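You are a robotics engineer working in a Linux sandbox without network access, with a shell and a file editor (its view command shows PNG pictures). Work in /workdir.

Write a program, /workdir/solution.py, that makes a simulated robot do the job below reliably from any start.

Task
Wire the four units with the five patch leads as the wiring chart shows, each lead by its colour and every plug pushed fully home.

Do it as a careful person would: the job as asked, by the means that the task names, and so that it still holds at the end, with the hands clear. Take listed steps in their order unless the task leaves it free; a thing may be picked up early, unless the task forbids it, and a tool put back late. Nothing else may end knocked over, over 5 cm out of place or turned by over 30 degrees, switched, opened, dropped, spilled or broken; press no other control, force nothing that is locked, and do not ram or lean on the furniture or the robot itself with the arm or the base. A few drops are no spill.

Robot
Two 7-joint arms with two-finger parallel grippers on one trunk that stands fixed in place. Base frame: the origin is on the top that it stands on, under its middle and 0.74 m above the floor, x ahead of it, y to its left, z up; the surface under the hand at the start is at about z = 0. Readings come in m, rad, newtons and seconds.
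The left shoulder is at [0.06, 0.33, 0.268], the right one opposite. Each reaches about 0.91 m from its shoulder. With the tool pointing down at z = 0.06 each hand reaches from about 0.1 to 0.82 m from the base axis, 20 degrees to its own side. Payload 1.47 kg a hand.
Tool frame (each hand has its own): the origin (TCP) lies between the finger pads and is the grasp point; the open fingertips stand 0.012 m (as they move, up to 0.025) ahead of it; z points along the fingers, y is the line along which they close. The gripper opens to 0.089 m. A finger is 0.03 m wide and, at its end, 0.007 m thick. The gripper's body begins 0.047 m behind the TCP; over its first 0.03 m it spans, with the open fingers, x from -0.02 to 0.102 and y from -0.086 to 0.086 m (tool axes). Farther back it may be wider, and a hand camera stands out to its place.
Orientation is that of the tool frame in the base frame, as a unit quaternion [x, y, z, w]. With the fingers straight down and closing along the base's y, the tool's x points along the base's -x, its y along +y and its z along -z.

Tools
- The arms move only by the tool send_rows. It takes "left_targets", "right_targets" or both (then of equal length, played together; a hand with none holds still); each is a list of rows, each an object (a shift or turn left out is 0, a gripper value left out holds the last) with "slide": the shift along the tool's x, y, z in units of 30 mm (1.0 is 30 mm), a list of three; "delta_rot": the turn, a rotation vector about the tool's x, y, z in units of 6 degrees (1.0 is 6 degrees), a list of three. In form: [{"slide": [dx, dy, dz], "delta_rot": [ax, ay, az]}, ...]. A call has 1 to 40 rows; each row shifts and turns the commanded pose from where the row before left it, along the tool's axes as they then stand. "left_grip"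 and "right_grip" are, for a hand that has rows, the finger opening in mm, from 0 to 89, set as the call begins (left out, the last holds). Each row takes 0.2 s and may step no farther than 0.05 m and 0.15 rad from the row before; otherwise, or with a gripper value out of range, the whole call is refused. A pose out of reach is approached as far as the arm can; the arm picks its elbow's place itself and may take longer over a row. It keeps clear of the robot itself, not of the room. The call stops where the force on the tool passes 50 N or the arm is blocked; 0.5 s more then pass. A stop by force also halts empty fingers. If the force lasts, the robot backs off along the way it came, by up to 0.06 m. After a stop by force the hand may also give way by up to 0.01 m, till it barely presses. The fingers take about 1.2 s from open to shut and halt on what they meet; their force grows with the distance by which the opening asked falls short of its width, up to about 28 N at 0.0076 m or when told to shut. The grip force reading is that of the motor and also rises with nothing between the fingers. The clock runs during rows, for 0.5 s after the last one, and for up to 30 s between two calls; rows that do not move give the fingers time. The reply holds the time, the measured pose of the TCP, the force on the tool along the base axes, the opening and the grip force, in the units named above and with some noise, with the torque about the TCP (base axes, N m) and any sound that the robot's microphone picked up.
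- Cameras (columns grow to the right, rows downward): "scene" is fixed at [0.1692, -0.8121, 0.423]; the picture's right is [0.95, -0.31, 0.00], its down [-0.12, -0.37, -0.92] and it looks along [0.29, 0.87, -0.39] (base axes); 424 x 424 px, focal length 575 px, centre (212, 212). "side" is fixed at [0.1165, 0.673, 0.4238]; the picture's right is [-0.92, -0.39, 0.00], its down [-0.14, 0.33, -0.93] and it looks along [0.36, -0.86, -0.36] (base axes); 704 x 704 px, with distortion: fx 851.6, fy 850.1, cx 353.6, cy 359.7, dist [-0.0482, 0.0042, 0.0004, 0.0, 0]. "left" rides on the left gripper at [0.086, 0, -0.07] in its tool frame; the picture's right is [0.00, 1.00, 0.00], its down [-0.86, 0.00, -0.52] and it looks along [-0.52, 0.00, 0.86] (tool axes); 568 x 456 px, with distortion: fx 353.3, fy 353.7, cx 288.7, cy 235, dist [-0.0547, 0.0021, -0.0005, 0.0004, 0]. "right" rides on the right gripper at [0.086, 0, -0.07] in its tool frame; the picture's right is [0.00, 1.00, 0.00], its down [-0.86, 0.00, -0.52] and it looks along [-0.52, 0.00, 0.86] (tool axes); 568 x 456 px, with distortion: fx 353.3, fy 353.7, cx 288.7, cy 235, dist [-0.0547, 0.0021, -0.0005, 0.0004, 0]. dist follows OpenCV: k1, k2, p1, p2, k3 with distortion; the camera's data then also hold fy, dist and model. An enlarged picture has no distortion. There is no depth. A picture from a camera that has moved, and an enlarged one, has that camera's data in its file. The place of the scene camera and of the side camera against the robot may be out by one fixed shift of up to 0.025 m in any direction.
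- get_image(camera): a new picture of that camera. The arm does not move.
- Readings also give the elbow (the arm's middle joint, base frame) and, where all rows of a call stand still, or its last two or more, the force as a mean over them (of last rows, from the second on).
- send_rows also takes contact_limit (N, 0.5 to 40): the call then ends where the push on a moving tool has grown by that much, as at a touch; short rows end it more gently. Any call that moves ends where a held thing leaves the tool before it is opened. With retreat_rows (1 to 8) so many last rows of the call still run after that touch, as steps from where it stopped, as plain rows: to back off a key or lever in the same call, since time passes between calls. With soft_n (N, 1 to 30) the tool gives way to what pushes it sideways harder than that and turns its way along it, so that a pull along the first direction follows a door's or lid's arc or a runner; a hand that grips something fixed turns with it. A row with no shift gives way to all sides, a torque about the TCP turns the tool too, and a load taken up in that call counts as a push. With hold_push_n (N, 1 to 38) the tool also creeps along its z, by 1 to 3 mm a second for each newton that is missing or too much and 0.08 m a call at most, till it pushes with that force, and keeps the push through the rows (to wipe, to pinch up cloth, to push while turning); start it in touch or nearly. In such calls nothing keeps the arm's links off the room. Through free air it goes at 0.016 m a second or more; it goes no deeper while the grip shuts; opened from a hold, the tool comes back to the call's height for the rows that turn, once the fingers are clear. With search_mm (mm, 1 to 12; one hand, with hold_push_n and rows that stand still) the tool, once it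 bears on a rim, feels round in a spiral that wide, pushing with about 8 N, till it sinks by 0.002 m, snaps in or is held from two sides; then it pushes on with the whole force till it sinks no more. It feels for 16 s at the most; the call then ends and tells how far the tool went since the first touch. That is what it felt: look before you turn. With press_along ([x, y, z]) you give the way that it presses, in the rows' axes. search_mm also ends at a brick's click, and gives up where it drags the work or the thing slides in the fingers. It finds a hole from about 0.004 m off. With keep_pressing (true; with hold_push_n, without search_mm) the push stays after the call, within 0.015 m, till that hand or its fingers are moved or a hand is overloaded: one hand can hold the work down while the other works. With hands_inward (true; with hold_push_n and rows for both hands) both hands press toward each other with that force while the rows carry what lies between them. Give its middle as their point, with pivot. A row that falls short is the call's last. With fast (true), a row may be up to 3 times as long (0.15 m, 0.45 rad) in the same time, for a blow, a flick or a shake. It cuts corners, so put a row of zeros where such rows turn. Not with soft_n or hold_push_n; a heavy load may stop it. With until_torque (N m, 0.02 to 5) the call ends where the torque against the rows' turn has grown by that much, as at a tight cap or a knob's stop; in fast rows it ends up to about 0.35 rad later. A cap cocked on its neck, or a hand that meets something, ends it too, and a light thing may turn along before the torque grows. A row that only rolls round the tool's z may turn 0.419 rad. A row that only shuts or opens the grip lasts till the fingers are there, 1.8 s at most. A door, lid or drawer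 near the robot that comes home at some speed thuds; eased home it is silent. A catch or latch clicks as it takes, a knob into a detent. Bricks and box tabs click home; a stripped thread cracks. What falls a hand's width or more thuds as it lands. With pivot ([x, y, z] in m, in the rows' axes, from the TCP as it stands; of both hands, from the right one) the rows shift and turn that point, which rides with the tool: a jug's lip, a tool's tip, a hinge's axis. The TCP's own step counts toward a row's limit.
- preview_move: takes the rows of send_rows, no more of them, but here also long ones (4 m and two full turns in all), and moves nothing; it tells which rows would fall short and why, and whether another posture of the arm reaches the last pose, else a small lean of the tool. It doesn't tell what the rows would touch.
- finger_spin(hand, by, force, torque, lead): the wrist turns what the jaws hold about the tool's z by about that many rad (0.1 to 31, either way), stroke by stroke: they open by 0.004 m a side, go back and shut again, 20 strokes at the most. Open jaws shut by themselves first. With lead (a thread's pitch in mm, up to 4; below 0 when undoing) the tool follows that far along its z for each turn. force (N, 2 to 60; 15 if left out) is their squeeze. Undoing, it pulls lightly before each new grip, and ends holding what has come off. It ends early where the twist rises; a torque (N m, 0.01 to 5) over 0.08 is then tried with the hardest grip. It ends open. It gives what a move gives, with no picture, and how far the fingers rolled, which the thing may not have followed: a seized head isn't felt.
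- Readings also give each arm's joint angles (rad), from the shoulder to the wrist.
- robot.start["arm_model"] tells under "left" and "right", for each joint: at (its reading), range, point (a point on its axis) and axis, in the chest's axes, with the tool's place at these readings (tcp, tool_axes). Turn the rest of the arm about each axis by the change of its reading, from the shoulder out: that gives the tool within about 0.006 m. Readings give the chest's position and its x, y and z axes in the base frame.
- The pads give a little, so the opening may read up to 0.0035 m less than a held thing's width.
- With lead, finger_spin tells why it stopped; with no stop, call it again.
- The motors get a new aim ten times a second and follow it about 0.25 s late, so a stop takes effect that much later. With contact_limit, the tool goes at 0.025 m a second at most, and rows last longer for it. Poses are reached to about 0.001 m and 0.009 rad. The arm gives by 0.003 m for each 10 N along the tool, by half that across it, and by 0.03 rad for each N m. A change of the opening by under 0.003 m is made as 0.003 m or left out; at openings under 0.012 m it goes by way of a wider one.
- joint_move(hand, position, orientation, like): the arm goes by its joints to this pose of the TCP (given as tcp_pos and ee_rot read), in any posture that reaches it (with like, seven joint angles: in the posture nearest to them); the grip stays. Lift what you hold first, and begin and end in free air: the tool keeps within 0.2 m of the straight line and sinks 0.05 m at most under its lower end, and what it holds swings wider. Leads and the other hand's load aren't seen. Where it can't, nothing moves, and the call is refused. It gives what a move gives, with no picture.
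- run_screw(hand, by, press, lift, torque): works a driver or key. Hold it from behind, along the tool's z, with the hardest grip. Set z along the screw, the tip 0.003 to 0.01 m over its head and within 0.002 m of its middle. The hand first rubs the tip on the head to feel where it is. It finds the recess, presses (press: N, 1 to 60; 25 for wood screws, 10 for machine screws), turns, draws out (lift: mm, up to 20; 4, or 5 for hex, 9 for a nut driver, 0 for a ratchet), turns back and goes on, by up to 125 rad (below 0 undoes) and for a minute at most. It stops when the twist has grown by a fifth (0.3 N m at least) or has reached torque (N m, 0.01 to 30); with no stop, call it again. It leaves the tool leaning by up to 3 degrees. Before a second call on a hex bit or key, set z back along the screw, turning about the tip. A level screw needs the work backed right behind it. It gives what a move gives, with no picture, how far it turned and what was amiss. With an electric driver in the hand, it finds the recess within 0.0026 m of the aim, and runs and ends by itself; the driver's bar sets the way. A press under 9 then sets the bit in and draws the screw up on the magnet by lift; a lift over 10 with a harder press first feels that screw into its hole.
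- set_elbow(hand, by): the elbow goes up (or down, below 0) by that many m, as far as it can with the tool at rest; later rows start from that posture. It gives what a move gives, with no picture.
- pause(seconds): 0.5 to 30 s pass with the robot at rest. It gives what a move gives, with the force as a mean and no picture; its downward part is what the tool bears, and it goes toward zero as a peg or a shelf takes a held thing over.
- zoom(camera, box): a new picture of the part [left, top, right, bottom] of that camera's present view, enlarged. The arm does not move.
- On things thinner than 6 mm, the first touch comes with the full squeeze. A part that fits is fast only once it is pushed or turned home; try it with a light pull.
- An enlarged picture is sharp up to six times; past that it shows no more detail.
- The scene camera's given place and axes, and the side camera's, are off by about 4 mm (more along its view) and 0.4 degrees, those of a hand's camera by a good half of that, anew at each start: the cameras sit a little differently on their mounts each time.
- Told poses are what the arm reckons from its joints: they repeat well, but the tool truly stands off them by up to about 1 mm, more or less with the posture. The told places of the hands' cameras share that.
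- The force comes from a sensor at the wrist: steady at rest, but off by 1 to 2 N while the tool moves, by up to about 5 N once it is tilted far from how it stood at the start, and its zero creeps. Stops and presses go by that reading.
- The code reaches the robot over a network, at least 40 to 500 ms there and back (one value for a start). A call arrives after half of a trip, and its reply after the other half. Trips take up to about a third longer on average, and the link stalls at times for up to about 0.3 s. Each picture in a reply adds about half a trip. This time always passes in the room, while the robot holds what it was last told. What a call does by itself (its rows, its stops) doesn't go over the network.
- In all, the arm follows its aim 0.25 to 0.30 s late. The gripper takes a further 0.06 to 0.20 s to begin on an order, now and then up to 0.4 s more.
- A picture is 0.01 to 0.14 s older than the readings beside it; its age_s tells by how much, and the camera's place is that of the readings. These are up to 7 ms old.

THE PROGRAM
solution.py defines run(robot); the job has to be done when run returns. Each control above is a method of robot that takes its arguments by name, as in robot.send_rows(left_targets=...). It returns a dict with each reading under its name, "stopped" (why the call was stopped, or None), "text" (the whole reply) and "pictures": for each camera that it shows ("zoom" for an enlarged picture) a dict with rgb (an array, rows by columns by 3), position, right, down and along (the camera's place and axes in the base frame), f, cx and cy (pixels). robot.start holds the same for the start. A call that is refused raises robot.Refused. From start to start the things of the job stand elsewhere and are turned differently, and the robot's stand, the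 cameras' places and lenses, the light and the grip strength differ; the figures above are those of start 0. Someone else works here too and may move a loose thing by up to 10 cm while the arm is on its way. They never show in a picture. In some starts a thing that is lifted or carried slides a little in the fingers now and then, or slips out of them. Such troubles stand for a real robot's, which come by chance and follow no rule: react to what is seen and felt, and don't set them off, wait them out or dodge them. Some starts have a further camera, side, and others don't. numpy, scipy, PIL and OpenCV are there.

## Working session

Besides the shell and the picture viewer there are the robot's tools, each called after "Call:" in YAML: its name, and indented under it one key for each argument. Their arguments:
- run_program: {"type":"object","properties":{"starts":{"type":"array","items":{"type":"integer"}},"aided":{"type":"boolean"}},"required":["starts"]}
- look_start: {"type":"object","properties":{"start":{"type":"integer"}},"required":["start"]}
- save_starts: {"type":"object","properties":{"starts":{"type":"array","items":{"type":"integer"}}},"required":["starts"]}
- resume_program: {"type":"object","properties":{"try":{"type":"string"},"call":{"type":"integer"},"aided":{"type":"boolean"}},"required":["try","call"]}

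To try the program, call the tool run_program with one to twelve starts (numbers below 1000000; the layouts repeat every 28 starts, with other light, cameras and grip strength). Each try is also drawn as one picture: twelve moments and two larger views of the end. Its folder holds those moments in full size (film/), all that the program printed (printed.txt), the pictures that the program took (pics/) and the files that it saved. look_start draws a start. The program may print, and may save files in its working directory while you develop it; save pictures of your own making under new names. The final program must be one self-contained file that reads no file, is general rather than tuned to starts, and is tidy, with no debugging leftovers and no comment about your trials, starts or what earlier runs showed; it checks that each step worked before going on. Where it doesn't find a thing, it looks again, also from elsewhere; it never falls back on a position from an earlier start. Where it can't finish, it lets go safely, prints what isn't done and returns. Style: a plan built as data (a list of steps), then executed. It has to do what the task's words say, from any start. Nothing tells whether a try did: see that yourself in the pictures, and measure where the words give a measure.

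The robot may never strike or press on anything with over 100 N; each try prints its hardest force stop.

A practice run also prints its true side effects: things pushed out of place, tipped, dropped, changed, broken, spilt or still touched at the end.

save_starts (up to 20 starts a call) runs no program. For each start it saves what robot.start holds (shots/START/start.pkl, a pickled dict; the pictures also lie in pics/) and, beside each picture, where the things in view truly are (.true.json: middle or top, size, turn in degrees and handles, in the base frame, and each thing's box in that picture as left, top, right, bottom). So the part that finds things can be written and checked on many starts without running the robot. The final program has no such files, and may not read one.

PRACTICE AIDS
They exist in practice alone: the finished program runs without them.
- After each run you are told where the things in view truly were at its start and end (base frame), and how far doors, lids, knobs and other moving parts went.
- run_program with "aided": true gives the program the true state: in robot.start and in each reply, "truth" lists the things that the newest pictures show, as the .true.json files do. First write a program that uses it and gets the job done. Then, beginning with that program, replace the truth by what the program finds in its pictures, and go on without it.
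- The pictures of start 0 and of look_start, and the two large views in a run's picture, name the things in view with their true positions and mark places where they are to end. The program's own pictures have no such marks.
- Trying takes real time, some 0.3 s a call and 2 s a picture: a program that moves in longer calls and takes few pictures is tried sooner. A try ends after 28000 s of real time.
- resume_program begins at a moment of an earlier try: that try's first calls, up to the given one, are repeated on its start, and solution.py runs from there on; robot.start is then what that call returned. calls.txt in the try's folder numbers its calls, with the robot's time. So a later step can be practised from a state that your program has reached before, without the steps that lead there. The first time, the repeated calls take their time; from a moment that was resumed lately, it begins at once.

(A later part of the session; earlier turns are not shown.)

```bash
cd /workdir && cat tmp/src_v6/30_arms.py tmp/src_v6/35_grasp.py
```

```text
# ---------------------------------------------------------------- the arms

SHOULDER = {hand: np.array([0.06, 0.33 * side, 0.268]) for hand, side in SIDE.items()}
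PARK = {hand: tool_pose([0.27, 0.38 * side, 0.25]) for hand, side in SIDE.items()}
POSTURE = [-1.8, 1.45, 2.3, 2.6, -0.85, 1.8, -2.15]
ROLL_LIMIT = 2.97
REACH = (0.22, 0.665)
SAFE_HEIGHT = 0.11


def strain(hand, place, yaw=0.0):
    """How hard it is for this hand to stand over that place with that yaw; over 1, it cannot."""
    way = place - SHOULDER[hand]
    inward = -SIDE[hand] * (wrap(yaw) - np.arctan2(way[1], way[0]))
    radius = np.hypot(way[0], way[1])
    crowded = any(apart(place, PARK[other].p) < 0.15 for other in SIDE if other != hand)
    at_trunk = apart(place, 0.1 * heading(yaw)) < 0.06
    if inward > 32 * DEG or radius < REACH[0] or crowded or at_trunk:
        return np.inf
    return max(radius / REACH[1], 0.99 * (inward > -8 * DEG))


def between(hand, start, goal, stride):
    """Evenly spaced tool poses from start to goal, turning the way round that this hand's wrist allows."""
    first, last = (np.r_[pose.p, wrap(pose.yaw - SIDE[hand] * 70 * DEG) + SIDE[hand] * 70 * DEG, pose.tilt]
                   for pose in (start, goal))
    count = np.ceil(max(np.linalg.norm((last - first)[:3]) / stride, np.linalg.norm((last - first)[3:]) / 0.11, 1))
    return [tool_pose(each[:3], *each[3:]) for each in np.linspace(first, last, int(count) + 1)[1:]]


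class Arms:
    """The two arms with their cameras. One works at a time; the other waits at its side."""

    def __init__(self, robot):
        self.robot = robot
        self.reply = robot.start
        self.hand = None
        self.mounts = {}
        self.whites = {}
        self.heard = Counter()

    def call(self, control, **arguments):
        try:
            reply = getattr(self.robot, control)(**arguments)
        except self.robot.Refused as refusal:
            raise Trouble(f"{control} was refused: {refusal}") from refusal
        self.heard.update(sound for sound in ("snap", "pop") if sound in (reply.get("heard") or ""))
        return reply

    def reading(self, name):
        return np.array(self.reply[f"{self.hand}_{name}"], float)

    @property
    def pose(self):
        return Pose(self.reading("tcp_pos"), Rotation.from_quat(self.reading("ee_rot")).as_matrix())

    @property
    def force(self):
        return self.reading("ft_force")

    @property
    def width(self):
        return float(self.reading("width"))

    def follow(self, poses, rest=0, grip=None, **options):
        """Send the rows that lead through these poses, then rest. Returns why they stopped, if they did."""
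        steps = [before.inverse() @ after for before, after in zip([self.pose] + poses, poses)]
        rows = [{"slide": (step.p / (30 * MM)).tolist(),
                 "delta_rot": (Rotation.from_matrix(step.R).as_rotvec() / (6 * DEG)).tolist()} for step in steps]
        rows += [{}] * rest
        if grip is not None:
            options[f"{self.hand}_grip"] = grip / MM
        for first in range(0, len(rows), 40):
            self.reply = self.call("send_rows", **{f"{self.hand}_targets": rows[first:first + 40]}, **options)
            if self.reply["stopped"]:
                break
        return self.reply["stopped"]

    def move(self, *way, stride=0.04, **options):
        poses = [self.pose]
        for goal in way:
            poses += between(self.hand, poses[-1], goal, stride)
        return self.follow(poses[1:], **options)

    def slide(self, shift, stride=2 * MM, **options):
        count = max(1, int(np.ceil(np.linalg.norm(shift) / stride)))
        return self.follow([self.pose.shifted(shift * (k + 1) / count) for k in range(count)], **options)

    def grip(self, opening):
        self.follow([], rest=1, grip=opening)
        return self.width

    def fly(self, goal, grip=None):
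        """Go to this pose through the free air above the work; if the arm falls short, again from its side."""
        for afresh in (False, True):
            self.use(self.hand, afresh)
            ends = [pose.at_height(SAFE_HEIGHT) for pose in (self.pose, goal) if pose.p[2] < SAFE_HEIGHT - MM]
            stopped = self.move(*ends, goal, rest=2, grip=grip)
            if not stopped and self.miss(goal) > 3 * MM:
                stopped = self.move(goal, rest=2)
            if stopped:
                break
            if self.miss(goal) < 6 * MM:
                return
        raise Trouble(f"the {self.hand} hand did not get to {goal.p.round(2)}: {stopped or 'it fell short'}")

    def miss(self, goal):
        error = self.pose.inverse() @ goal
        return np.linalg.norm(error.p) + 0.1 * Rotation.from_matrix(error.R).magnitude()

    def park(self):
        """Take the working hand to its side, in the posture from which it reaches the whole row."""
        if self.hand is None:
            return
        goal = PARK[self.hand]
        self.move(self.pose.at_height(max(self.pose.p[2], SAFE_HEIGHT)), goal)
        if self.miss(goal) > 0.01:
            self.move(goal.shifted([0.15, -0.15 * SIDE[self.hand], 0]), goal)
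        if self.miss(goal) > 0.01 or abs(self.reading("joint angles") - POSTURE).max() > 0.8:
            self.reply = self.call("joint_move", hand=self.hand, position=goal.p.tolist(),
                                   orientation=Rotation.from_matrix(goal.R).as_quat().tolist(), like=POSTURE)
        self.hand = None

    def use(self, hand, afresh=False):
        """Make this the working hand. One whose joints have run up to their limits starts afresh from its side."""
        if afresh or hand != self.hand or abs(self.reading("joint angles")[::2]).max() > ROLL_LIMIT:
            self.park()
            self.hand = hand

    def picture(self):
        return self.call("get_image", camera=self.hand)["pictures"][self.hand]

    def calibrate(self, hand):
        """Find where this hand's camera sits, from pictures of the open fingers before different backgrounds."""
        self.use(hand)
        self.use(hand, afresh=True)
        if self.width < 0.085:
            self.follow([], rest=8, grip=0.089)
        pictures = []
        for shift in ([0, 0, 0], [-0.04, -0.12, 0], [0.05, -0.2, -0.05], [0, -0.06, -0.08]):
            self.fly(PARK[hand].shifted(np.array(shift) * [1, SIDE[hand], 1]))
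            pictures.append(self.picture())
            if len(pictures) > 1 and (mount := find_mount(pictures, self.width)) is not None:
                self.mounts[hand] = mount
                return
        raise Trouble(f"the {hand} camera does not show the fingers clearly")

    def look(self):
        view = View(self.picture(), self.pose.p, self.mounts[self.hand])
        self.whites[self.hand] = view.white
        view.hide_fingers(self.width)
        return view

    def look_between_fingers(self):
        picture = self.call("zoom", camera=self.hand, box=[189, 230, 389, 430])["pictures"]["zoom"]
        return View(picture, self.pose.p, self.mounts[self.hand], self.whites[self.hand])


# ---------------------------------------------------------------- grasps

OPENING = 22 * MM
NARROW = 17.5 * MM
SLIT = 12.5 * MM
WIDE = 50 * MM
LOW_TIP = 1.5 * MM
HIGH_TIP = 5 * MM
SWEEP_TIP = 15.5 * MM
TOOL_ON_PLUG = turn("y", np.pi)

# The fingers from above: half their length, how far they reach beyond the opening, and from what height up.
FOOTPRINT = np.array([[15, 7, 0], [10, 14, 9], [14, 26, 46]]) * MM
PLUG_MARKS = np.vstack([grid(np.linspace(-13, 13, 7), (-7, 0, 7), [6]), grid((-16, -20, -23), (-3.5, 3.5), [3]),
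                        grid((17, 22, 27), (-1.7, 1.7), [2])]) * MM
SEATED_MARKS = np.vstack([PLUG_MARKS, grid((-27, -31, -35, -39), (-2, 2), [0]) * MM])


@dataclass(frozen=True)
class Grasp:
    """How the fingers come to a plug: they go down at the entry, measured from their place on the plug,
    and then go level. To sweep cords off the plug they do so shut, just above it; else open and low.
    Far enough back they take the cord, which may lie aside. barred: another cord crosses behind them.
    bare: no cord lies where they could pinch it against the plug."""
    setback: float = 6 * MM
    opening: float = OPENING
    tip: float = LOW_TIP
    entry: tuple = (0, 0)
    sweep: bool = False
    aside: float = 0.0
    barred: bool = False
    bare: bool = False

    @property
    def stations(self):
        """Where the fingertips stand in the plug's frame, and the opening: at the entry, in place, and down."""
        opening, tip = (0, SWEEP_TIP) if self.sweep else (self.opening, self.tip)
        place = np.array([-self.setback, self.aside, -BODY_HALF[2]])
        return ((place + [*self.entry, tip], opening), (place + tip * UP, opening),
                (place + self.tip * UP, self.opening))

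    @property
    def whole(self):
        """Whether the plug can be pushed home in this grasp."""
        return 4 * MM <= self.setback <= 14 * MM

    @property
    def by_cord(self):
        return self.setback > FINGER_HALF - BOOT_END

    def holds(self, width):
        """Whether fingers that have shut to this width hold what they should, and nothing else."""
        if self.by_cord:
            return 2 * MM < width < 2 * CORD_RADIUS + MM
        flat, rolled = 2 * BODY_HALF[1] + 0.35 * MM, BODY_DIAGONAL - 0.7 * MM
        return flat - 1.85 * MM < width < rolled + 1.4 * MM and (self.bare or not flat < width < rolled)

    @property
    def manner(self):
        return self.by_cord and self.setback, self.sweep, *np.sign(self.entry)


def body_grasps(plug):
    setbacks = (6, 10, 14, 22, -10, -20) + ((4,) if abs(plug.R[2, 0]) < 4 * DEG else ())
    slides = [((along * MM, 0), False) for along in (0, 34)]
    sweeps = [(tuple(entry), True) for entry in grid((0, -26, 24), (0, -12, 12, -22, 22)) * MM]
    return [Grasp(setback * MM, opening, tip, *approach) for setback, opening, tip, approach in
            itertools.product(setbacks, (OPENING, NARROW), (LOW_TIP, HIGH_TIP), slides + sweeps)]


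def trail(points):
    """From points of a lead in its plug's frame: how far aside the cord lies, as a function of x."""
    def aside(x, bend):
        return bend * np.minimum(x - BOOT_END, 0) ** 2

    x, y, _ = points[points[:, 0] > -0.1].T
    bend = max(np.linspace(-8, 8, 81), key=lambda each: (abs(y - aside(x, each)) < 2.5 * MM).sum() - abs(each))
    return partial(aside, bend=bend)


def possible_grasps(plug, own, others):
    """The grasps on a plug and on its cord, among these points of its own cord and of others."""
    aside = trail(own)
    crossings = others[abs(others[:, 1] - aside(others[:, 0])) < 5 * MM, 0]
    grasps = body_grasps(plug)
    for setback, opening in itertools.product(np.array([44, 56, 68, 80]) * MM, (NARROW, SLIT)):
        pinched = (abs(own[:, 0] + setback) < FINGER_HALF) & (abs(own[:, 1] - aside(-setback)) < 4 * MM)
        if pinched.sum() > 8:
            grasps.append(Grasp(setback, opening, LOW_TIP + BODY_HALF[2] - plug.p[2], aside=aside(-setback)))
    bare = (abs(np.vstack([own, others]) / (BODY_HALF + [6 * MM, 7 * MM, 1])) < 1).all(1).sum() < 3
    return [replace(grasp, barred=(abs(crossings + grasp.setback + 0.04) < 0.03).sum() > 2, bare=bare)
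            for grasp in grasps]


def tool_at(plug, tips):
    """The tool's pose with its fingertips at this point of a plug's frame, leaning as the plug does."""
    tilt = np.clip(np.arcsin(plug.R[2, 0]), -15 * DEG, 15 * DEG)
    tool = tool_pose(plug.p, plug.yaw, tilt)
    place = tool.apply(TOOL_ON_PLUG @ tips)
    place[2] = max(place[2], LOW_TIP + FINGER_HALF * np.sin(abs(tilt)))
    return Pose(place - SHUT_TIP * tool.R[:, 2], tool.R)


def room(points, tips, opening):
    """The level room that each point has from fingers that have come down to there; below 0, they meet."""
    along, aside, above = (points - tips).T
    gaps = [np.where(above > height, np.maximum(abs(along) - length, abs(aside) - opening / 2 - reach), np.inf)
            for length, reach, height in FOOTPRINT]
    return np.min(gaps, axis=0)


def hazard(grasp, own, others, loose, fixed):
    """What speaks against a grasp, among these points of the lead's own cord, of other cords,
    of loose plugs and of what cannot give way."""
    entry, place, down = grasp.stations
    cords = np.vstack([own[abs(own[:, 1] - grasp.aside) > min(grasp.opening / 2 - MM, BODY_HALF[1])], others])
    way = (entry, ((entry[0] + place[0]) / 2, entry[1]), down)
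    if any((room(fixed, *station) < 1.5 * MM).any() for station in way):
        return np.inf
    total = (0.3 * grasp.sweep + 0.4 * (not grasp.sweep and any(grasp.entry)) + 3 * np.hypot(*grasp.entry)
             + 9 * (OPENING - grasp.opening) + 0.03 * (grasp.tip > LOW_TIP)
             + 8 * min(abs(grasp.setback - Grasp.setback), 0.02) + 2 * grasp.setback * grasp.by_cord)
    descents = [(cords, *entry)] + [(cords[cords[:, 2] < place[0][2]], *down)] * grasp.sweep
    for points, tips, opening in descents:
        met = room(points, tips, opening) < MM
        caught = met & (abs(points[:, 1] - tips[1]) < (opening or NARROW) / 2 + MM)
        total += 1.5 * min(caught.sum() / 12, 1) + 0.4 * min(met.sum() / 24, 1)
        total += 3 * (room(loose, tips, opening) < MM).any()
    return total + 0.2 * (room(loose, *down) < 2.5 * MM).any()


def cord_path(start, end):
    """About where a lead's cord lies between two plugs: a curve of the cord's length that leaves both straight."""
    t = np.linspace(0, 1, 40)[:, None]
    a, b = (plug.apply([BOOT_END, 0, 0]) for plug in (start, end))
    for pull in np.arange(0.02, 0.26, 0.01):
        path = ((1 - t) ** 3 * a + 3 * t * (1 - t) ** 2 * (a - pull * start.R[:, 0])
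                + 3 * t ** 2 * (1 - t) * (b - pull * end.R[:, 0]) + t ** 3 * b)
        if np.linalg.norm(np.diff(path, axis=0), axis=1).sum() > CORD_LENGTH:
            break
    return np.vstack([start.p, path, end.p])


def within(loop, places):
    """How far these places lie inside a closed path, seen from above; below 0, they lie outside."""
    outline = (loop[:, :2] / MM).astype(np.float32)
    return np.array([cv2.pointPolygonTest(outline, (x / MM, y / MM), True) for x, y, _ in places]) * MM
```

```bash
cd /workdir && sed -n 1,380p tmp/src_v6/40_job.py
```

```text
# ---------------------------------------------------------------- the job

HOVER_HEIGHT = 0.085
CARRY_HEIGHT = 0.11
STAND_OFF = 9 * MM
CLEAR_HEIGHT = 0.22
LOOP_MARGIN = 15 * MM

# Rounds of looks over the bench: the height, how far before the units, and how far to the left of their middle.
SURVEYS = ((0.22, (0.10, 0.25), (-0.22, 0.02, 0.26)),
           (0.20, (0.16,), (0.28, 0.10, -0.08, -0.26)),
           (0.14, (0.05, 0.24), (-0.30, -0.15, 0, 0.15, 0.30)))


@dataclass
class Step:
    """The name of one of Job's steps, and the hand, colour or socket that it is for."""
    action: str
    subject: object = None
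    allowed: int = 3
    vital: bool = False
    tries: int = 0
    troubles: int = 0
    freeings: int = 0
    failed: Counter = field(default_factory=Counter)
    shunned: list = field(default_factory=list)


def steps_for_plug(colour):
    return [Step("clear_place", colour, allowed=4), Step("plug_in", colour, allowed=10)]


class Job:
    """What is known of the bench, and the steps that work on it. A step returns the steps that it needs next.
    seated tells for each filled socket which hand saw its plug at home, and at what depth."""

    def __init__(self, robot):
        self.arms = Arms(robot)
        self.rack = None
        self.wiring = ()
        self.order = ()
        self.seated = {}
        self.loose = {colour: [] for colour in COLOURS}
        self.laid = {colour: [] for colour in COLOURS}
        self.views = []
        self.gripped = 0.0

    def sockets(self, colour):
        return [socket for socket, wanted in enumerate(self.wiring) if wanted == colour]

    def empty(self, colour):
        return [socket for socket in self.sockets(colour) if socket not in self.seated]

    def far_apart(self, colour, other):
        """Whether two leads, once plugged in, would be too short to stay hooked round each other."""
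        ours, theirs = (self.rack.sockets[self.sockets(each), 1] for each in (colour, other))
        return max(ours.min() - theirs.max(), theirs.min() - ours.max()) > 0.4 * CORD_LENGTH

    def stands_proud(self, plug):
        """Whether a plug in a socket is less deep than the others, as when a cord is trapped before it."""
        depths = [depth for _, depth in self.seated.values()]
        return len(depths) > len(COLOURS) and self.rack.depth(plug.p) < np.median(depths) - 2.3 * MM

    def best_hand(self, *poses):
        """The hand that stands over all these poses most easily, or None; the working hand is favoured."""
        strains = {hand: max(strain(hand, pose.p, pose.yaw) for pose in poses) for hand in SIDE}
        able = [hand for hand in SIDE if strains[hand] <= 1]
        return min(able, key=lambda hand: strains[hand] - 0.12 * (hand == self.arms.hand), default=None)

    def nearest_hand(self, place):
        if abs(place[1]) > 0.12:
            return "left" if place[1] > 0 else "right"
        return self.best_hand(level_pose(place, 0)) or self.arms.hand

    # ------------------------------------------------------------ looking

    def look(self, with_seated=False):
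        """A view without the units and, unless asked for, without the seated plugs."""
        view = self.arms.look()
        view.hide(self.rack.solid())
        for socket in () if with_seated else self.seated:
            for shape in (BODY, BOOT):
                view.hide(self.rack.seat(socket).apply(shape * 1.2))
        return view

    def look_down(self, place, height=0.125, grip=OPENING, with_seated=False):
        """Look down on a place from as near to it as the arm and the chart allow."""
        shoulder = SHOULDER[self.arms.hand] * [1, 1, 0]
        way = np.array([min(place[0] + 0.03, self.rack.sockets[:, 0].min() + 0.02), place[1], 0]) - shoulder
        tcp = shoulder + unit(way) * np.clip(np.linalg.norm(way), REACH[0] + 0.02, REACH[1] - 0.045) + height * UP
        self.arms.fly(tool_pose(tcp, tilt=-15 * DEG), grip=grip)
        return self.look(with_seated)

    def look_closely(self, place):
        """Two views of a place, from its left and from its right."""
        asides = (0.06, -0.06) if self.arms.pose.p[1] > place[1] else (-0.06, 0.06)
        return [self.look_down(place + [0, aside, 0]) for aside in asides]

    def find_seated(self, socket):
        """The plug that sits in this socket, home or not; or None."""
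        seat = self.rack.seat(socket)
        for aside in (0, 0.06, -0.06):
            view = self.look_down(seat.p + [0, aside, 0], with_seated=True)
            fits = [fit_plug([view], self.wiring[socket], seat.nudged([-out, 0, 0, 0, 0, 0]), SEATED)
                    for out in (0, 5 * MM, 10 * MM)]
            plug, agreement = max(fits, key=lambda fit: fit[1] - 20 * apart(fit[0].p, seat.p))
            print('  socket', socket, ((seat.inverse() @ plug).p * 1000).round(1), [round(f[1], 2) for f in fits])  #DBG
            if agreement > 0.45:
                return plug
        return None

    def note_plugs(self, views):
        """Update the loose plugs from these views; those that lie outside them are kept."""
        self.views = views
        for colour, known in self.loose.items():
            if not self.empty(colour):
                known.clear()
                continue
            found = find_plugs(views, colour, self.rack)
            bare = [view.only(colour) for view in views]
            unseen = [plug for plug in known if share(bare, plug.apply(ON_BODY), COLOURS.index(colour), 1) > 0.6
                      and has_tail(bare, colour, plug, 1) and all(apart(plug.p, other.p) > 0.012 for other in found)]
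            self.loose[colour] = (found + unseen)[:len(self.empty(colour))]
        print('loose', ' '.join(c[0] + ''.join(f'({p.p[0] * 1000:.0f} {p.p[1] * 1000:.0f} {p.p[2] * 1000:.0f} {p.yaw / DEG:.0f})' for p in ps) for c, ps in self.loose.items() if ps))  #DBG

    def survey(self, colours, rounds):
        """Look over the whole bench, and again from elsewhere while plugs of these colours are missing."""
        middle = self.rack.sockets.mean(0)
        for height, backs, asides in rounds:
            views = []
            for aside, back in itertools.product(asides, backs):
                place = middle + [-back, aside, 0]
                self.arms.use(self.nearest_hand(place))
                views.append(self.look_down(place, height, 0.089))
            self.note_plugs(views)
            if all(len(self.loose[colour]) == len(self.empty(colour)) for colour in colours):
                return

    def scout(self, colour, shunned):
        """Look closely at the plug to move next, and at the other one if that then seems the better.
        Returns the plug and its socket, or None."""
        places, views, searched = [], [], False
        while len(places) < 4:
            if len(self.loose[colour]) < len(self.empty(colour)) and not searched:
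                self.survey([colour], SURVEYS[1:])
                places, views, searched = [], [], True
            if not self.loose[colour]:
                return None
            plug, socket = self.choose(colour, shunned)
            if any(apart(plug.p, place) < 0.045 for place in places):
                return plug, socket
            self.arms.use(self.best_hand(plug, self.rack.seat(socket)) or self.nearest_hand(plug.p))
            places.append(plug.p)
            views += self.look_closely(plug.p)
            self.note_plugs(views)
        return None

    # ------------------------------------------------------------ choosing

    def cover(self, colour, places):
        """How far these places lie inside the loop that this lead makes once it is plugged in."""
        path = cord_path(*map(self.rack.seat, self.sockets(colour)))
        inward = 0.03 * heading(self.rack.yaw)
        return within(np.vstack([path[0] + inward, path, path[-1] + inward]), places)

    def covered(self, colour, other):
        """The loose plugs of the one lead that the other's loop would come down on."""
        return [plug for plug in self.loose[colour]
                if self.cover(other, [plug.p])[0] > -LOOP_MARGIN or self.beneath(plug, self.sockets(other))]

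    def lead_order(self):
        """The order that takes the leads from the top down, and needs the least setting aside."""
        spots = self.rack.bench()
        free = {colour: self.cover(colour, spots) < -2 * LOOP_MARGIN for colour in COLOURS}
        pairs = list(itertools.permutations(COLOURS, 2))
        covered = {pair: self.covered(*pair) for pair in pairs}
        over = {pair: any(lies_over(view, *pair) for view in self.views) for pair in pairs}
        lanes = {colour: np.mean([plug.p[1] for plug in known] or [np.inf]) for colour, known in self.loose.items()}

        def cost(order):
            total = 0
            for first, later in itertools.combinations(order, 2):
                goal = self.rack.sockets[self.sockets(first), 1].mean()
                total += 2 * over[later, first] + 0.5 * (min(goal, lanes[first]) < lanes[later] < max(goal, lanes[first]))
            for index, colour in enumerate(order):
                for plug in {plug for other in order[:index] for plug in covered[colour, other]}:
                    moment = min(k for k in range(index) if plug in covered[colour, order[k]])
                    total += 1 + 2 * any(over[other, colour] for other in order[moment:] if other != colour)
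                    total += 8 * apart(spots[np.all([free[other] for other in order[:index]], axis=0)], plug.p).min()
            return total

        order = min(itertools.permutations(COLOURS), key=cost)
        print('order', ' '.join(order), f'{cost(order):.1f}', 'over', [a[0] + b[0] for a, b in pairs if over[a, b]])  #DBG
        return order

    def spots_near(self, place, held):
        """The spots on the bench where the working hand can lay the plug that it holds, the nearest first."""
        spots = [spot for spot in self.rack.bench() if strain(self.arms.hand, spot + [held.p[0], 0, 0]) <= 1]
        return np.array(sorted(spots, key=partial(apart, place)))

    def spot_costs(self, colour, spots, views):
        """What speaks against laying the held plug of this colour on each of these spots."""
        around = grid(np.linspace(-0.03, 0.03, 16), np.linspace(-0.034, 0.034, 18), [0])
        taken = [label for label in range(PLAIN) if label != COLOURS.index(colour)]
        cost = 3 * share(views, spots[:, None] + around, taken, unseen=0.1)
        for place in self.laid[colour]:
            cost += 0.3 * (apart(spots, place) < 0.025)
        for other in self.order[:self.order.index(colour)]:
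            weight = 1 if self.empty(other) else 0.15
            cost += weight * np.clip(40 * (self.cover(other, spots) + 2 * LOOP_MARGIN), 0, 2)
        for other, known in self.loose.items():
            for plug in known:
                cost += apart(spots, plug.p) < 0.045
                if other == colour:
                    leg = plug.apply(grid(np.arange(-0.14, 0, 0.01), [0], [0]))
                    cost += 0.3 * (apart(spots[:, None], leg).min(1) < 0.025) + (apart(spots, plug.p) > CORD_LENGTH)
        return cost

    def spot_aside(self, colour, held, plug):
        """Where to lay a plug that is in the way: near by, on its own side of the lead's other plug,
        and so that its cord keeps off the leads that go first and their loops."""
        spots = self.spots_near(plug.p, held)[:900]
        cost = self.spot_costs(colour, spots, self.views) + 2 * apart(spots, plug.p)
        for other in self.loose[colour]:
            cost += 0.5 * ((spots - other.p)[:, 1] * np.sign(plug.p[1] - other.p[1]) < 0.01)
        bend = plug.apply([-CORD_LENGTH / 2, 0, 0])
        cords = spots[:, None] + np.linspace(0, 0.8, 60)[:, None] * (bend - spots)[:, None]
        for other in self.order[:self.order.index(colour)]:
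            if self.empty(other):
                cost += 0.3 * (share(self.views, cords, COLOURS.index(other)) > 0)
                cost += [0.2 * (self.cover(other, cord[::10]).max() > -5 * MM) for cord in cords]
        print('  aside', (spots[cost.argmin()] * 1000).round(), f'{cost.min():.2f}')  #DBG
        return spots[cost.argmin()]

    def too_far(self, colour, plug, socket):
        """Whether taking this plug to that socket would drag the lead's other plug along."""
        return any(apart(other.p, self.rack.seat(socket).p) > CORD_LENGTH + 0.015
                   for other in self.loose[colour] if other is not plug)

    def choose(self, colour, shunned):
        """The plug to move next and its socket. It should not cross the other plug, or the cord would twist;
        but one that still lies where it could not be taken yields to the other."""
        plugs, sockets = sorted(self.loose[colour], key=lambda plug: -plug.p[1]), self.empty(colour)
        if len(plugs) == 1:
            return plugs[0], max(sockets, key=lambda socket: apart(self.rack.sockets[socket], plugs[0].p))
        margins = (self.rack.sockets[sockets[0], 1] - plugs[1].p[1], plugs[0].p[1] - self.rack.sockets[sockets[1], 1])
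        plug, socket, _ = max(zip(plugs, sockets, margins), key=lambda move: (
            -sum(apart(move[0].p, place) < 0.015 for place in shunned),
            move[2] > 0.03 and not self.too_far(colour, *move[:2]), move[2]))
        return plug, socket

    def ensnared(self, colour):
        """Whether a loose plug lies in the loop of a seated lead that it must not be hooked round."""
        return any(enclosed(self.views, plug.p, other) for plug in self.loose[colour] for other in COLOURS
                   if not self.empty(other) and self.far_apart(colour, other))

    def best_grasp(self, colour, plug, failed, limit, to_plug_in):
        """The grasp with the least hazard, shunning manners that have failed; None if that is over the limit.
        A plug that is only to be laid elsewhere must not be taken back over a cord that crosses its own."""
        plugs = [(name, each) for name, known in self.loose.items() for each in known]
        cords, labels = cords_near(self.views, plug.level(), plugs)
        own, others = cords[labels == COLOURS.index(colour)], cords[labels != COLOURS.index(colour)]
        units = self.rack.solid(200)
        solids = ([each.apply(PLUG_MARKS) for _, each in plugs if apart(each.p, plug.p) > 8 * MM],
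                  [self.rack.seat(socket).apply(SEATED_MARKS) for socket in self.seated] + [units[units[:, 2] > 0]])
        loose, fixed = (plug.level().inverse().apply(np.vstack([np.empty((0, 3)), *points])) for points in solids)
        fixed = fixed[apart(fixed, 0) < 0.14]
        costs = {}
        for grasp in possible_grasps(plug, own, others):
            costs[grasp] = hazard(grasp, own, others, loose, fixed) + 0.7 * failed[grasp.manner]
            if not (to_plug_in and grasp.whole):
                costs[grasp] += 0.7 + 0.6 * grasp.barred
            if grasp.by_cord and strain(self.arms.hand, plug.apply([-grasp.setback, 0, 0]), plug.yaw) > 1:
                costs[grasp] = np.inf
        best = min(costs, key=costs.get)
        print('  grasp', [round(x * 1000, 1) for x in (best.setback, best.opening, best.tip)], 'entry', [round(x * 1000) for x in map(float, best.entry)], 'sweep' * best.sweep + 'barred' * int(best.barred) + ' notbare' * int(not best.bare) + f' cord {best.aside * 1000:.0f}' * int(best.by_cord), f'{costs[best]:.2f} plain {list(costs.values())[0]:.2f}')  #DBG
        return best if costs[best] < limit else None

    def beneath(self, plug, sockets):
        """Those of these sockets whose plug, once seated, keeps the fingers from this loose one."""
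        return [socket for socket in sockets if apart(self.rack.seat(socket).apply(SEATED_MARKS), plug.p).min() < 0.023]

    def ways_to_free(self, step, plug=None):
        """What to do before another try at a plug that cannot be taken: draw its lead back or,
        where that has not helped, pull out the seated plug that stands over it."""
        step.failed.clear()
        step.freeings += 1
        step.shunned += [plug.p] if plug else []
        if plug and step.freeings > 2 and (over := self.beneath(plug, self.seated)):
            return [Step("unplug", over[0], allowed=2), step]
        return [Step("draw_back", step.subject, allowed=1), step]

    def way_to_draw(self, colour, spot, view):
        """The hand and the shift that draw a lead from this spot: far back, and rather toward its sockets."""
        inward = np.sign(self.rack.sockets[self.sockets(colour), 1].mean() - spot[1])
        fixed = [COLOURS.index(self.wiring[socket]) for socket in self.seated if self.wiring[socket] != colour]
        shifts = [length * way for length in (0.11, 0.07) for way in heading(np.arange(90, 271, 15) * DEG)]
        for shift in sorted(shifts, key=lambda each: each[0] - 0.2 * inward * each[1] - np.linalg.norm(each)):
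            hand = self.best_hand(*(level_pose(spot + part * shift, 0) for part in (0, 0.5, 1)))
            crossed = share([view], spot + np.linspace(0, 0.6, 40)[:, None] * shift, fixed) > 0
            if hand and not crossed and (spot + shift)[0] > 0.11:
                return hand, shift
        raise Trouble(f"there is no free way to draw the {colour} lead")

    # ------------------------------------------------------------ handling

    def hover(self, colour, plug):
        """Go above a plug and look at it once more. Returns its pose."""
        self.arms.fly(tool_pose(plug.p, plug.yaw).at_height(HOVER_HEIGHT), grip=OPENING)
        view = self.look()
        self.views.append(view)
        again, agreement = fit_plug([view.only(colour)], colour, plug, LYING * [1, 1, 0.1, 0.1, 0.1, 0.5])
        print('take', colour, (plug.p * 1000).round(1), f'{plug.yaw / DEG:.0f} pitch {plug.R[2, 0] / DEG:.0f} again', ((plug.inverse() @ again).p * 1000).round(1), f'{agreement:.2f}')  #DBG
        if apart(again.p, plug.p) > 4 * MM or (agreement < 0.35 and share(
                [view.only(colour)], plug.apply(ON_BODY), COLOURS.index(colour), 1) < 0.8):
            raise Trouble(f"the {colour} plug is no longer where it was seen")
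        if again.p[2] < BODY_HALF[2] + 2 * MM and abs(again.R[2, 0]) < 6 * DEG:
            return level_pose(view.back_project(view.project(again.p), BODY_HALF[2])[0], again.yaw)
        return again

    def take(self, colour, plug, grasp):
        """Close the fingers on a plug's body or on its cord. Returns the plug's pose in the tool frame."""
        arms = self.arms
        plug = plug.level() if grasp.by_cord else plug
        entry, place, down = (tool_at(plug, tips) for tips, _ in grasp.stations)
        gently = dict(stride=5 * MM, rest=1, contact_limit=5)
        stopped = arms.move(entry.at_height(arms.pose.p[2]), entry, place, grip=grasp.stations[0][1], **gently)
        if grasp.sweep and not stopped:
            arms.grip(grasp.opening)
            stopped = arms.move(down, **gently)
        if stopped:
            raise Trouble(f"the fingers meet something at the {colour} plug")
        before = arms.force
        width = self.gripped = arms.grip(0)
        print('  shut', round(arms.width * 1000, 1), (arms.force - before).round(1))  #DBG
        if not grasp.holds(width):
            arms.grip(OPENING)
            raise Trouble(f"the fingers shut to {width / MM:.1f} mm at the {colour} plug")
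        held = arms.pose.inverse() @ plug.at_height(max(plug.p[2], width / 2))
        return Pose(held.p * [1, 0, 1], TOOL_ON_PLUG @ turn("y", arms.pose.tilt - np.arcsin(plug.R[2, 0])))

    def take_seated(self, socket, plug):
        """Close the fingers on a plug in a socket. Returns its pose in the tool frame, and the force in free air."""
        self.arms.use(self.nearest_hand(plug.p))
        self.arms.fly(tool_pose(plug.p, plug.yaw).at_height(SAFE_HEIGHT), grip=OPENING)
        zero = self.arms.force
        held = self.take(self.wiring[socket], plug, Grasp())
        self.ease(zero)
        return held, zero

    def carry(self, *way):
        """Move what is held, gently, and stop if its cord catches."""
        stopped = self.arms.move(*way, stride=0.02, rest=2, contact_limit=5)
        if self.arms.width < 0.6 * self.gripped:
            raise Trouble("the plug slipped out of the fingers")
        if stopped:
            raise Trouble("the lead caught on something")

    def lift(self, grasp):
        """The way up from the table. It begins backward, which slackens the plug's cord and draws the plug from
        under others; but not toward a cord that crosses there, and in a seated loop toward the loop's open end."""
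        here, inward = self.arms.pose, heading(self.rack.yaw)
        start = here.shifted(-max(20 * MM, 0.7 * grasp.setback) * (not grasp.barred) * heading(here.yaw))
        if grasp.setback < 15 * MM and any(enclosed(self.views, here.p * [1, 1, 0], other)
                                           for other in COLOURS if not self.empty(other)):
            start = here.shifted(-(self.rack.depth(here.p) + 0.08) * inward)
        up = start.at_height(CARRY_HEIGHT)
        return (here.shifted(6 * MM * UP), start.shifted(12 * MM * UP), up,
                up.shifted(-max(0, self.rack.depth(up.p) + 0.04) * inward))

    def lay_down(self, colour, held, near):
        """Lay the held plug on a free spot near this place. It comes from behind, or its cord would push it on."""
        arms = self.arms
        self.carry(arms.pose.at_height(CARRY_HEIGHT), tool_pose(near).at_height(CARRY_HEIGHT))
        spots = self.spots_near(near, held)[:50]
        cost = self.spot_costs(colour, spots, [self.look()]) + 4 * apart(spots, near)
        spot = level_pose(spots[cost.argmin()], 0)
        print('lay down at', (spot.p * 1000).round(), f'{cost.min():.3f}')  #DBG
```

```bash
cd /workdir && sed -n '381,$p' tmp/src_v6/40_job.py; cat tmp/src_v6/90_main.py
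```

```text
        goal = tool_at(spot, [held.p[0], 0, -BODY_HALF[2]])
        behind = goal.shifted([-0.03 * (strain(arms.hand, goal.p - [0.03, 0, 0]) <= 1), 0, 0.03])
        self.carry(behind.at_height(CARRY_HEIGHT - 0.01))
        arms.move(behind, goal.shifted(0.01 * UP), goal, stride=5 * MM, contact_limit=3)
        arms.grip(WIDE)
        self.loose[colour].append(spot)
        self.laid[colour].append(spot.p)

    def resting_place(self, colour, plug, socket, grasp):
        """Where this plug must be laid down on its way to that socket, or None if it can go straight there."""
        seat = self.rack.seat(socket)
        face = self.rack.sockets[:, 0].mean()
        if self.too_far(colour, plug, socket):
            other = self.rack.sockets[sum(self.sockets(colour)) - socket, 1]
            return np.array([face - 0.23, other + 0.07 * np.sign(seat.p[1] - other), 0])
        if strain(self.arms.hand, seat.p, seat.yaw) > 1:
            return np.array([face - 0.23, np.clip(seat.p[1], -0.08, 0.08), 0])
        if not grasp.whole:
            return plug.p - max(0.05, grasp.setback) * (not grasp.barred) * heading(plug.yaw)
        return None

    # ------------------------------------------------------------ plugging in

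    def before_socket(self, socket, held):
        """Where the tool stands when the plug that it holds points at this socket from a little way off."""
        seat = self.rack.seat(socket)
        tool = tool_pose(seat.p, seat.yaw)
        return tool.shifted(-tool.R @ held.p - (PIN_LENGTH + STAND_OFF) * seat.R[:, 0])

    def withdraw(self, colour, socket, held):
        """Pull the held plug straight back from its socket, and lay it down."""
        arms, inward = self.arms, heading(self.rack.yaw)
        arms.slide(-max(0, (arms.pose.p - self.before_socket(socket, held).p) @ inward + 5 * MM) * inward)
        if arms.width > 2 * MM:
            self.lay_down(colour, held, self.rack.seat(socket).p - 0.11 * inward)

    def aim(self, colour, socket, held):
        """From one look at the held plug and its socket: the plug's pose in the tool frame, and its seat."""
        view = self.arms.look_between_fingers()
        held = view.tool.inverse() @ measure_held(view, colour, view.tool @ held, self.arms.width > NARROW)
        ring, score = best_ring(view, self.rack.sockets[socket], 5 * MM)
        seat = self.rack.seat(socket)
        print('aim', (held.p * 1000).round(1), 'pitch', round(held.R[2, 0] / DEG, 1), 'ring', ((ring - self.rack.sockets[socket]) * 1000).round(1), round(score, 2))  #DBG
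        if score > 0.08:
            seat = seat.shifted(ring - self.rack.sockets[socket])
        return held, seat

    def ease(self, wanted):
        """Give way, or lean, till the force on the hand is about the one wanted."""
        for _ in range(4):
            load = self.arms.force - wanted
            if np.linalg.norm(load) < 3:
                return
            self.arms.slide(load * 0.3 * MM, rest=1)

    def push_home(self, colour, home, zero):
        """Push the held plug, whose pin is in the hole, till it snaps in and its body meets the unit.
        home is where the tool should then stand, and zero the force that it felt in free air."""
        arms = self.arms
        inward = heading(self.rack.yaw)
        snaps = arms.heard["snap"]
        for push in (21, 26, 31):
            gap = (home.p - arms.pose.p) @ inward
            if arms.heard["snap"] == snaps and gap > -MM:
                arms.slide((gap + push * 0.6 * MM) * inward, stride=1.5 * MM,
                           contact_limit=max(2.0, push + (arms.force - zero) @ inward))
                print('  pushed', push, 'left', round((home.p - arms.pose.p) @ inward * 1000, 1), (arms.force - zero).round(1), arms.reply.get('heard'), (arms.reply['stopped'] or '')[:18])  #DBG
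        for lean in (11, 1):
            self.ease(zero - lean * inward)
            print('  leant', lean, 'left', round((home.p - arms.pose.p) @ inward * 1000, 1), (arms.force - zero).round(1), arms.reply.get('heard'))  #DBG
        if arms.heard["snap"] == snaps and (home.p - arms.pose.p) @ inward > 2.5 * MM:
            raise Trouble(f"the {colour} plug does not go home")

    def insert(self, colour, socket, held):
        """Bring the held plug's pin into the socket and push it home."""
        arms = self.arms
        held, seat = self.aim(colour, socket, held)
        home = seat @ held.inverse()
        fronts = home.apply(grid([-FINGER_HALF], [0], (SHUT_TIP, -5 * MM)))
        if abs(home.tilt) > 12 * DEG or self.rack.depth(fronts).max() > -0.5 * MM:
            raise Trouble(f"the {colour} plug has shifted too far in the fingers")
        inward = seat.R[:, 0]
        self.carry(home.shifted(-(PIN_LENGTH + 4 * MM) * inward))
        zero = arms.force
        arms.move(home.shifted(-(PIN_LENGTH - 5.5 * MM) * inward), stride=1.5 * MM, contact_limit=7)
        depth = PIN_LENGTH - (home.p - arms.pose.p) @ inward
        print('  entered', round(depth * 1000, 1), ((arms.pose.p - home.p) * 1000).round(1), (arms.force - zero).round(1), (arms.reply['stopped'] or '')[:18])  #DBG
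        if depth < 3 * MM:
            arms.follow([], rest=3, hold_push_n=12, search_mm=5, press_along=(arms.pose.R.T @ inward).tolist())
            depth = PIN_LENGTH - (home.p - arms.pose.p) @ inward
            print('  searched', round(depth * 1000, 1), ((arms.pose.p - home.p) * 1000).round(1), (arms.force - zero).round(1), arms.reply['stopped'], arms.reply.get('heard'))  #DBG
            self.ease(zero)
        if depth < 3 * MM:
            raise Trouble(f"the {colour} plug's pin does not find the hole")
        self.push_home(colour, home, zero)

    def leave_seated(self, socket):
        """Let go of a plug that is home, see that it stays, and note how deep it seems from there."""
        self.seated[socket] = self.arms.hand, np.inf
        self.arms.grip(OPENING)
        plug = self.find_seated(socket)
        if plug is None:
            del self.seated[socket]
            raise Trouble(f"the {self.wiring[socket]} plug has not stayed in its socket")
        self.seated[socket] = self.arms.hand, self.rack.depth(plug.p)

    def give_way(self):
        """Slacken a cord that pulls at the hand."""
        pull = self.arms.force * [1, 1, 0]
        if np.linalg.norm(pull) > 1.8:
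            print('  give way', pull.round(1))  #DBG
            self.arms.slide(0.035 * unit(pull), stride=5 * MM, contact_limit=8)

    def let_go(self):
        """Set down whatever the working hand still holds, and lift the hand gently, clear of any cord."""
        arms = self.arms
        if arms.hand is None:
            return
        if arms.reading("finger_force") > 10 and arms.width > 2 * MM:
            self.give_way()
            arms.move(arms.pose.at_height(SHUT_TIP + LOW_TIP), stride=5 * MM, contact_limit=3)
            arms.grip(WIDE)
        for _ in range(5):
            self.give_way()
            if arms.pose.p[2] > CLEAR_HEIGHT - MM or not arms.move(arms.pose.at_height(CLEAR_HEIGHT), contact_limit=3):
                return

    # ------------------------------------------------------------ the steps

    def calibrate(self, step):
        self.arms.calibrate(step.subject)

    def find_units(self, step):
        views = []
        for x, shift in ((0.35, 0.0), (0.30, 0.05), (0.38, -0.05)):
            for hand, ys in (("left", (0.19, 0.07)), ("right", (-0.30, -0.19, -0.07))):
                self.arms.use(hand)
                for y in ys:
                    self.arms.fly(tool_pose([x, y + shift, 0.13], tilt=22 * DEG), grip=0.089)
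                    views.append(self.arms.look())
            self.rack = find_rack(views, 2 * len(COLOURS)) or find_rack(views[-5:], 2 * len(COLOURS))
            if self.rack:
                print('mounts', {h: ((m - CAMERA_MOUNT) * 1000).round(1) for h, m in self.arms.mounts.items()})  #DBG
                print('rack', (self.rack.sockets[[0, -1], 0] * 1000).round(1), (self.rack.sockets[:, 1] * 1000).round(1))  #DBG
                return
        raise Trouble("the row of sockets is not found")

    def read_chart(self, step):
        middle = self.rack.sockets.mean(0)
        for hand, back, aside, tilt in (("right", 0.08, 0, 50), ("right", 0.13, -0.03, 55), ("left", 0.11, 0.05, 55)):
            self.arms.use(hand)
            self.arms.fly(tool_pose([middle[0] - back, middle[1] + aside, 0.25], tilt=tilt * DEG), grip=0.089)
            self.wiring = chart_colours(self.arms.look())
            if self.wiring:
                return
        raise Trouble("the chart cannot be read")

    def find_leads(self, step):
        """Find the loose plugs, and plan a step for each."""
        self.survey(COLOURS, SURVEYS)
        self.order = self.lead_order()
        return [step for colour in self.order for _ in self.sockets(colour) for step in steps_for_plug(colour)]

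    def clear_place(self, step):
        """Look where this lead's loop will lie, and have other leads' plugs there set aside."""
        colour = step.subject
        if not self.empty(colour) or not any(self.empty(other) for other in COLOURS if other != colour):
            return []
        middle = self.rack.sockets[self.sockets(colour)].mean(0) - 0.12 * heading(self.rack.yaw)
        self.arms.use(self.nearest_hand(middle))
        self.note_plugs([self.look_down(middle + [0, aside, 0], 0.19, 0.089) for aside in (0.05, -0.05)])
        later = [other for other in self.order[self.order.index(colour) + 1:] if self.covered(other, colour)]
        return [Step("set_aside", (later[0], colour), allowed=2), step] if later else []

    def set_aside(self, step):
        """Move a plug of the one lead from where the other's loop will lie."""
        colour, other = step.subject
        for plug in self.covered(colour, other)[:1]:
            self.arms.use(self.best_hand(plug) or self.nearest_hand(plug.p))
            self.note_plugs([self.look_down(plug.p - [0.08, 0, 0], 0.22, 0.089), *self.look_closely(plug.p)])
            for plug in sorted(self.covered(colour, other), key=lambda each: apart(each.p, plug.p))[:1]:
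                pose = self.hover(colour, plug)
                grasp = self.best_grasp(colour, pose, step.failed, 1.6, to_plug_in=False)
                if grasp is None:
                    return [Step("draw_back", colour, allowed=1)]
                step.failed[grasp.manner] += 1
                held = self.take(colour, pose, grasp)
                self.loose[colour].remove(plug)
                self.carry(*self.lift(grasp))
                self.lay_down(colour, held, self.spot_aside(colour, held, plug))

    def plug_in(self, step):
        """Get one more plug of this colour home, or at least to a better place."""
        colour, arms = step.subject, self.arms
        if not self.empty(colour):
            return []
        move = self.scout(colour, step.shunned)
        if move is None or (step.freeings < 2 and self.ensnared(colour)):
            return self.ways_to_free(step)
        plug, socket = move
        seat = self.rack.seat(socket)
        hand = self.best_hand(plug, seat) or self.best_hand(plug)
        if hand is None or self.rack.depth(plug.p) > 0.02 or step.troubles >= 3:
            return self.ways_to_free(step, plug)
        arms.use(hand)
        pose = self.hover(colour, plug)
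        grasp = self.best_grasp(colour, pose, step.failed, 1.5 + 0.5 * step.freeings, to_plug_in=True)
        if grasp is None:
            return self.ways_to_free(step, plug)
        step.failed[grasp.manner] += 1
        held = self.take(colour, pose, grasp)
        resting_place = self.resting_place(colour, plug, socket, grasp)
        self.loose[colour].remove(plug)
        if resting_place is not None:
            self.carry(*self.lift(grasp))
            self.lay_down(colour, held, resting_place)
            step.failed.clear()
            return [step]
        ready = self.before_socket(socket, held)
        self.carry(*self.lift(grasp), ready.at_height(CARRY_HEIGHT), ready)
        step.failed.clear()
        try:
            self.insert(colour, socket, held)
        except Trouble:
            self.withdraw(colour, socket, held)
            raise
        self.leave_seated(socket)
        return []

    def draw_back(self, step):
        """Hook the shut fingers into the rearmost bend of a lead, and draw the lead out toward the free middle."""
        colour, arms = step.subject, self.arms
        near = np.mean([plug.p for plug in self.loose[colour]] or self.rack.sockets[self.sockets(colour)], axis=0)
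        arms.use(self.nearest_hand(near))
        view = self.look_down(near - [0.17, 0, 0], 0.2, 0.089)
        bend = rearmost_bend(view, colour, near)
        if bend is None:
            raise Trouble(f"the {colour} cord is not seen")
        spots = bend + grid(np.arange(22, 51, 4), np.arange(-12, 13, 4), [0]) * MM
        blade = grid(np.arange(-17, 18, 2), np.arange(-9, 10, 2), [0]) * MM
        spot = spots[np.argmin(share([view], spots[:, None] + blade, range(PLAIN), 1) + 0.3 * apart(spots, bend))]
        hand, shift = self.way_to_draw(colour, spot, view)
        print('draw', colour, (bend * 1000).round(), (spot * 1000).round(), (shift * 1000).round(), hand)  #DBG
        arms.use(hand)
        goal = tool_pose(spot)
        arms.fly(goal.at_height(SHUT_TIP + 0.03), grip=0)
        arms.move(goal.at_height(SHUT_TIP + 6 * MM), stride=5 * MM, contact_limit=4)
        arms.move(goal.at_height(SHUT_TIP - 4 * MM), stride=1.5 * MM, contact_limit=3)
        print('  touch', (arms.pose.p * 1000).round(1), arms.force)  #DBG
        if arms.pose.p[2] > SHUT_TIP + 2 * MM:
            raise Trouble(f"the fingers meet something in the bend of the {colour} cord")
        arms.slide(1.2 * MM * UP)
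        start = arms.pose
        arms.move(start.shifted(shift), stride=0.01, contact_limit=4)
        print('  drawn', ((arms.pose.p - start.p) * 1000).round(1), arms.force)  #DBG
        drawn = arms.pose.p - start.p
        arms.move(arms.pose.shifted(-8 * MM * unit(shift) + 3 * MM * UP), arms.pose.at_height(0.06), contact_limit=6)
        self.loose[colour] = [plug.shifted(0.8 * drawn) for plug in self.loose[colour]]

    def unplug(self, step):
        """Pull a seated plug out and lay it down; the check will have it plugged in again."""
        socket = step.subject
        if socket in self.seated:
            held, _ = self.take_seated(socket, self.rack.seat(socket))
            del self.seated[socket]
            self.withdraw(self.wiring[socket], socket, held)

    def press_home(self, step):
        """Push a plug that has crept out of its socket home again."""
        socket, plug = step.subject
        _, zero = self.take_seated(socket, plug)
        try:
            self.push_home(self.wiring[socket], self.arms.pose.shifted(self.rack.seat(socket).p - plug.p), zero)
        finally:
            self.arms.grip(OPENING)
        self.leave_seated(socket)

    def check(self, step):
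        """See that each plug is still as deep as it went, and as the others; plan what is amiss, and another check."""
        sockets = range(len(self.wiring)) if step.subject is None else step.subject
        notes = [(socket, *self.seated.get(socket, (self.nearest_hand(self.rack.sockets[socket]), np.inf)))
                 for socket in sockets]
        steps = []
        for socket, hand, depth in sorted(notes, key=lambda note: note[1] != self.arms.hand):
            self.arms.use(hand)
            plug = self.find_seated(socket)
            print('  check', socket, hand, plug and round((self.rack.depth(plug.p) - depth) * 1000, 2))  #DBG
            if plug is None or self.rack.depth(plug.p) < depth - MM:
                self.seated.pop(socket, None)
                steps += [Step("press_home", (socket, plug))] if plug else steps_for_plug(self.wiring[socket])
            elif self.stands_proud(plug):
                steps += [Step("unplug", socket, allowed=2), *steps_for_plug(self.wiring[socket])]
        return steps + [step] if steps and step.tries < step.allowed else []

    def retire(self, step):
        self.let_go()
        self.arms.park()


# ---------------------------------------------------------------- the plan

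MOST_STEPS = 100


def make_plan():
    return [Step("calibrate", "right", vital=True),
            Step("calibrate", "left", vital=True),
            Step("find_units", vital=True),
            Step("read_chart", vital=True),
            Step("find_leads", vital=True),
            Step("check", allowed=4)]


def execute(job, plan):
    """Work through the steps. One that fails is tried again; only a vital one that keeps failing ends the job.
    Where a plug is heard to come out, the seated ones are checked at once."""
    steps = deque(plan)
    done = 0
    while steps and done < MOST_STEPS:
        step = steps.popleft()
        if step.tries == step.allowed:
            if step.vital:
                return
            continue
        step.tries += 1
        done += 1
        print('==', step.action, step.subject if isinstance(step.subject, str) or step.action == 'set_aside' else '', step.tries, job.arms.reply['time_s'])  #DBG
        try:
            steps.extendleft(reversed(getattr(job, step.action)(step) or []))
            step.troubles = 0
        except Trouble as trouble:
            step.troubles += 1
            print(f"{step.action}: {trouble}")
            job.let_go()
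            steps.appendleft(step)
        if job.arms.heard.pop("pop", 0):
            steps.appendleft(Step("check", list(job.seated)))


def run(robot):
    job = Job(robot)
    execute(job, make_plan())
    execute(job, [Step("retire")])
    if not job.wiring:
        print("Not done: no lead is plugged in.")
    for socket, colour in enumerate(job.wiring):
        if socket not in job.seated:
            print(f"Not done: the {colour} plug in socket {socket + 1} from the left.")
```

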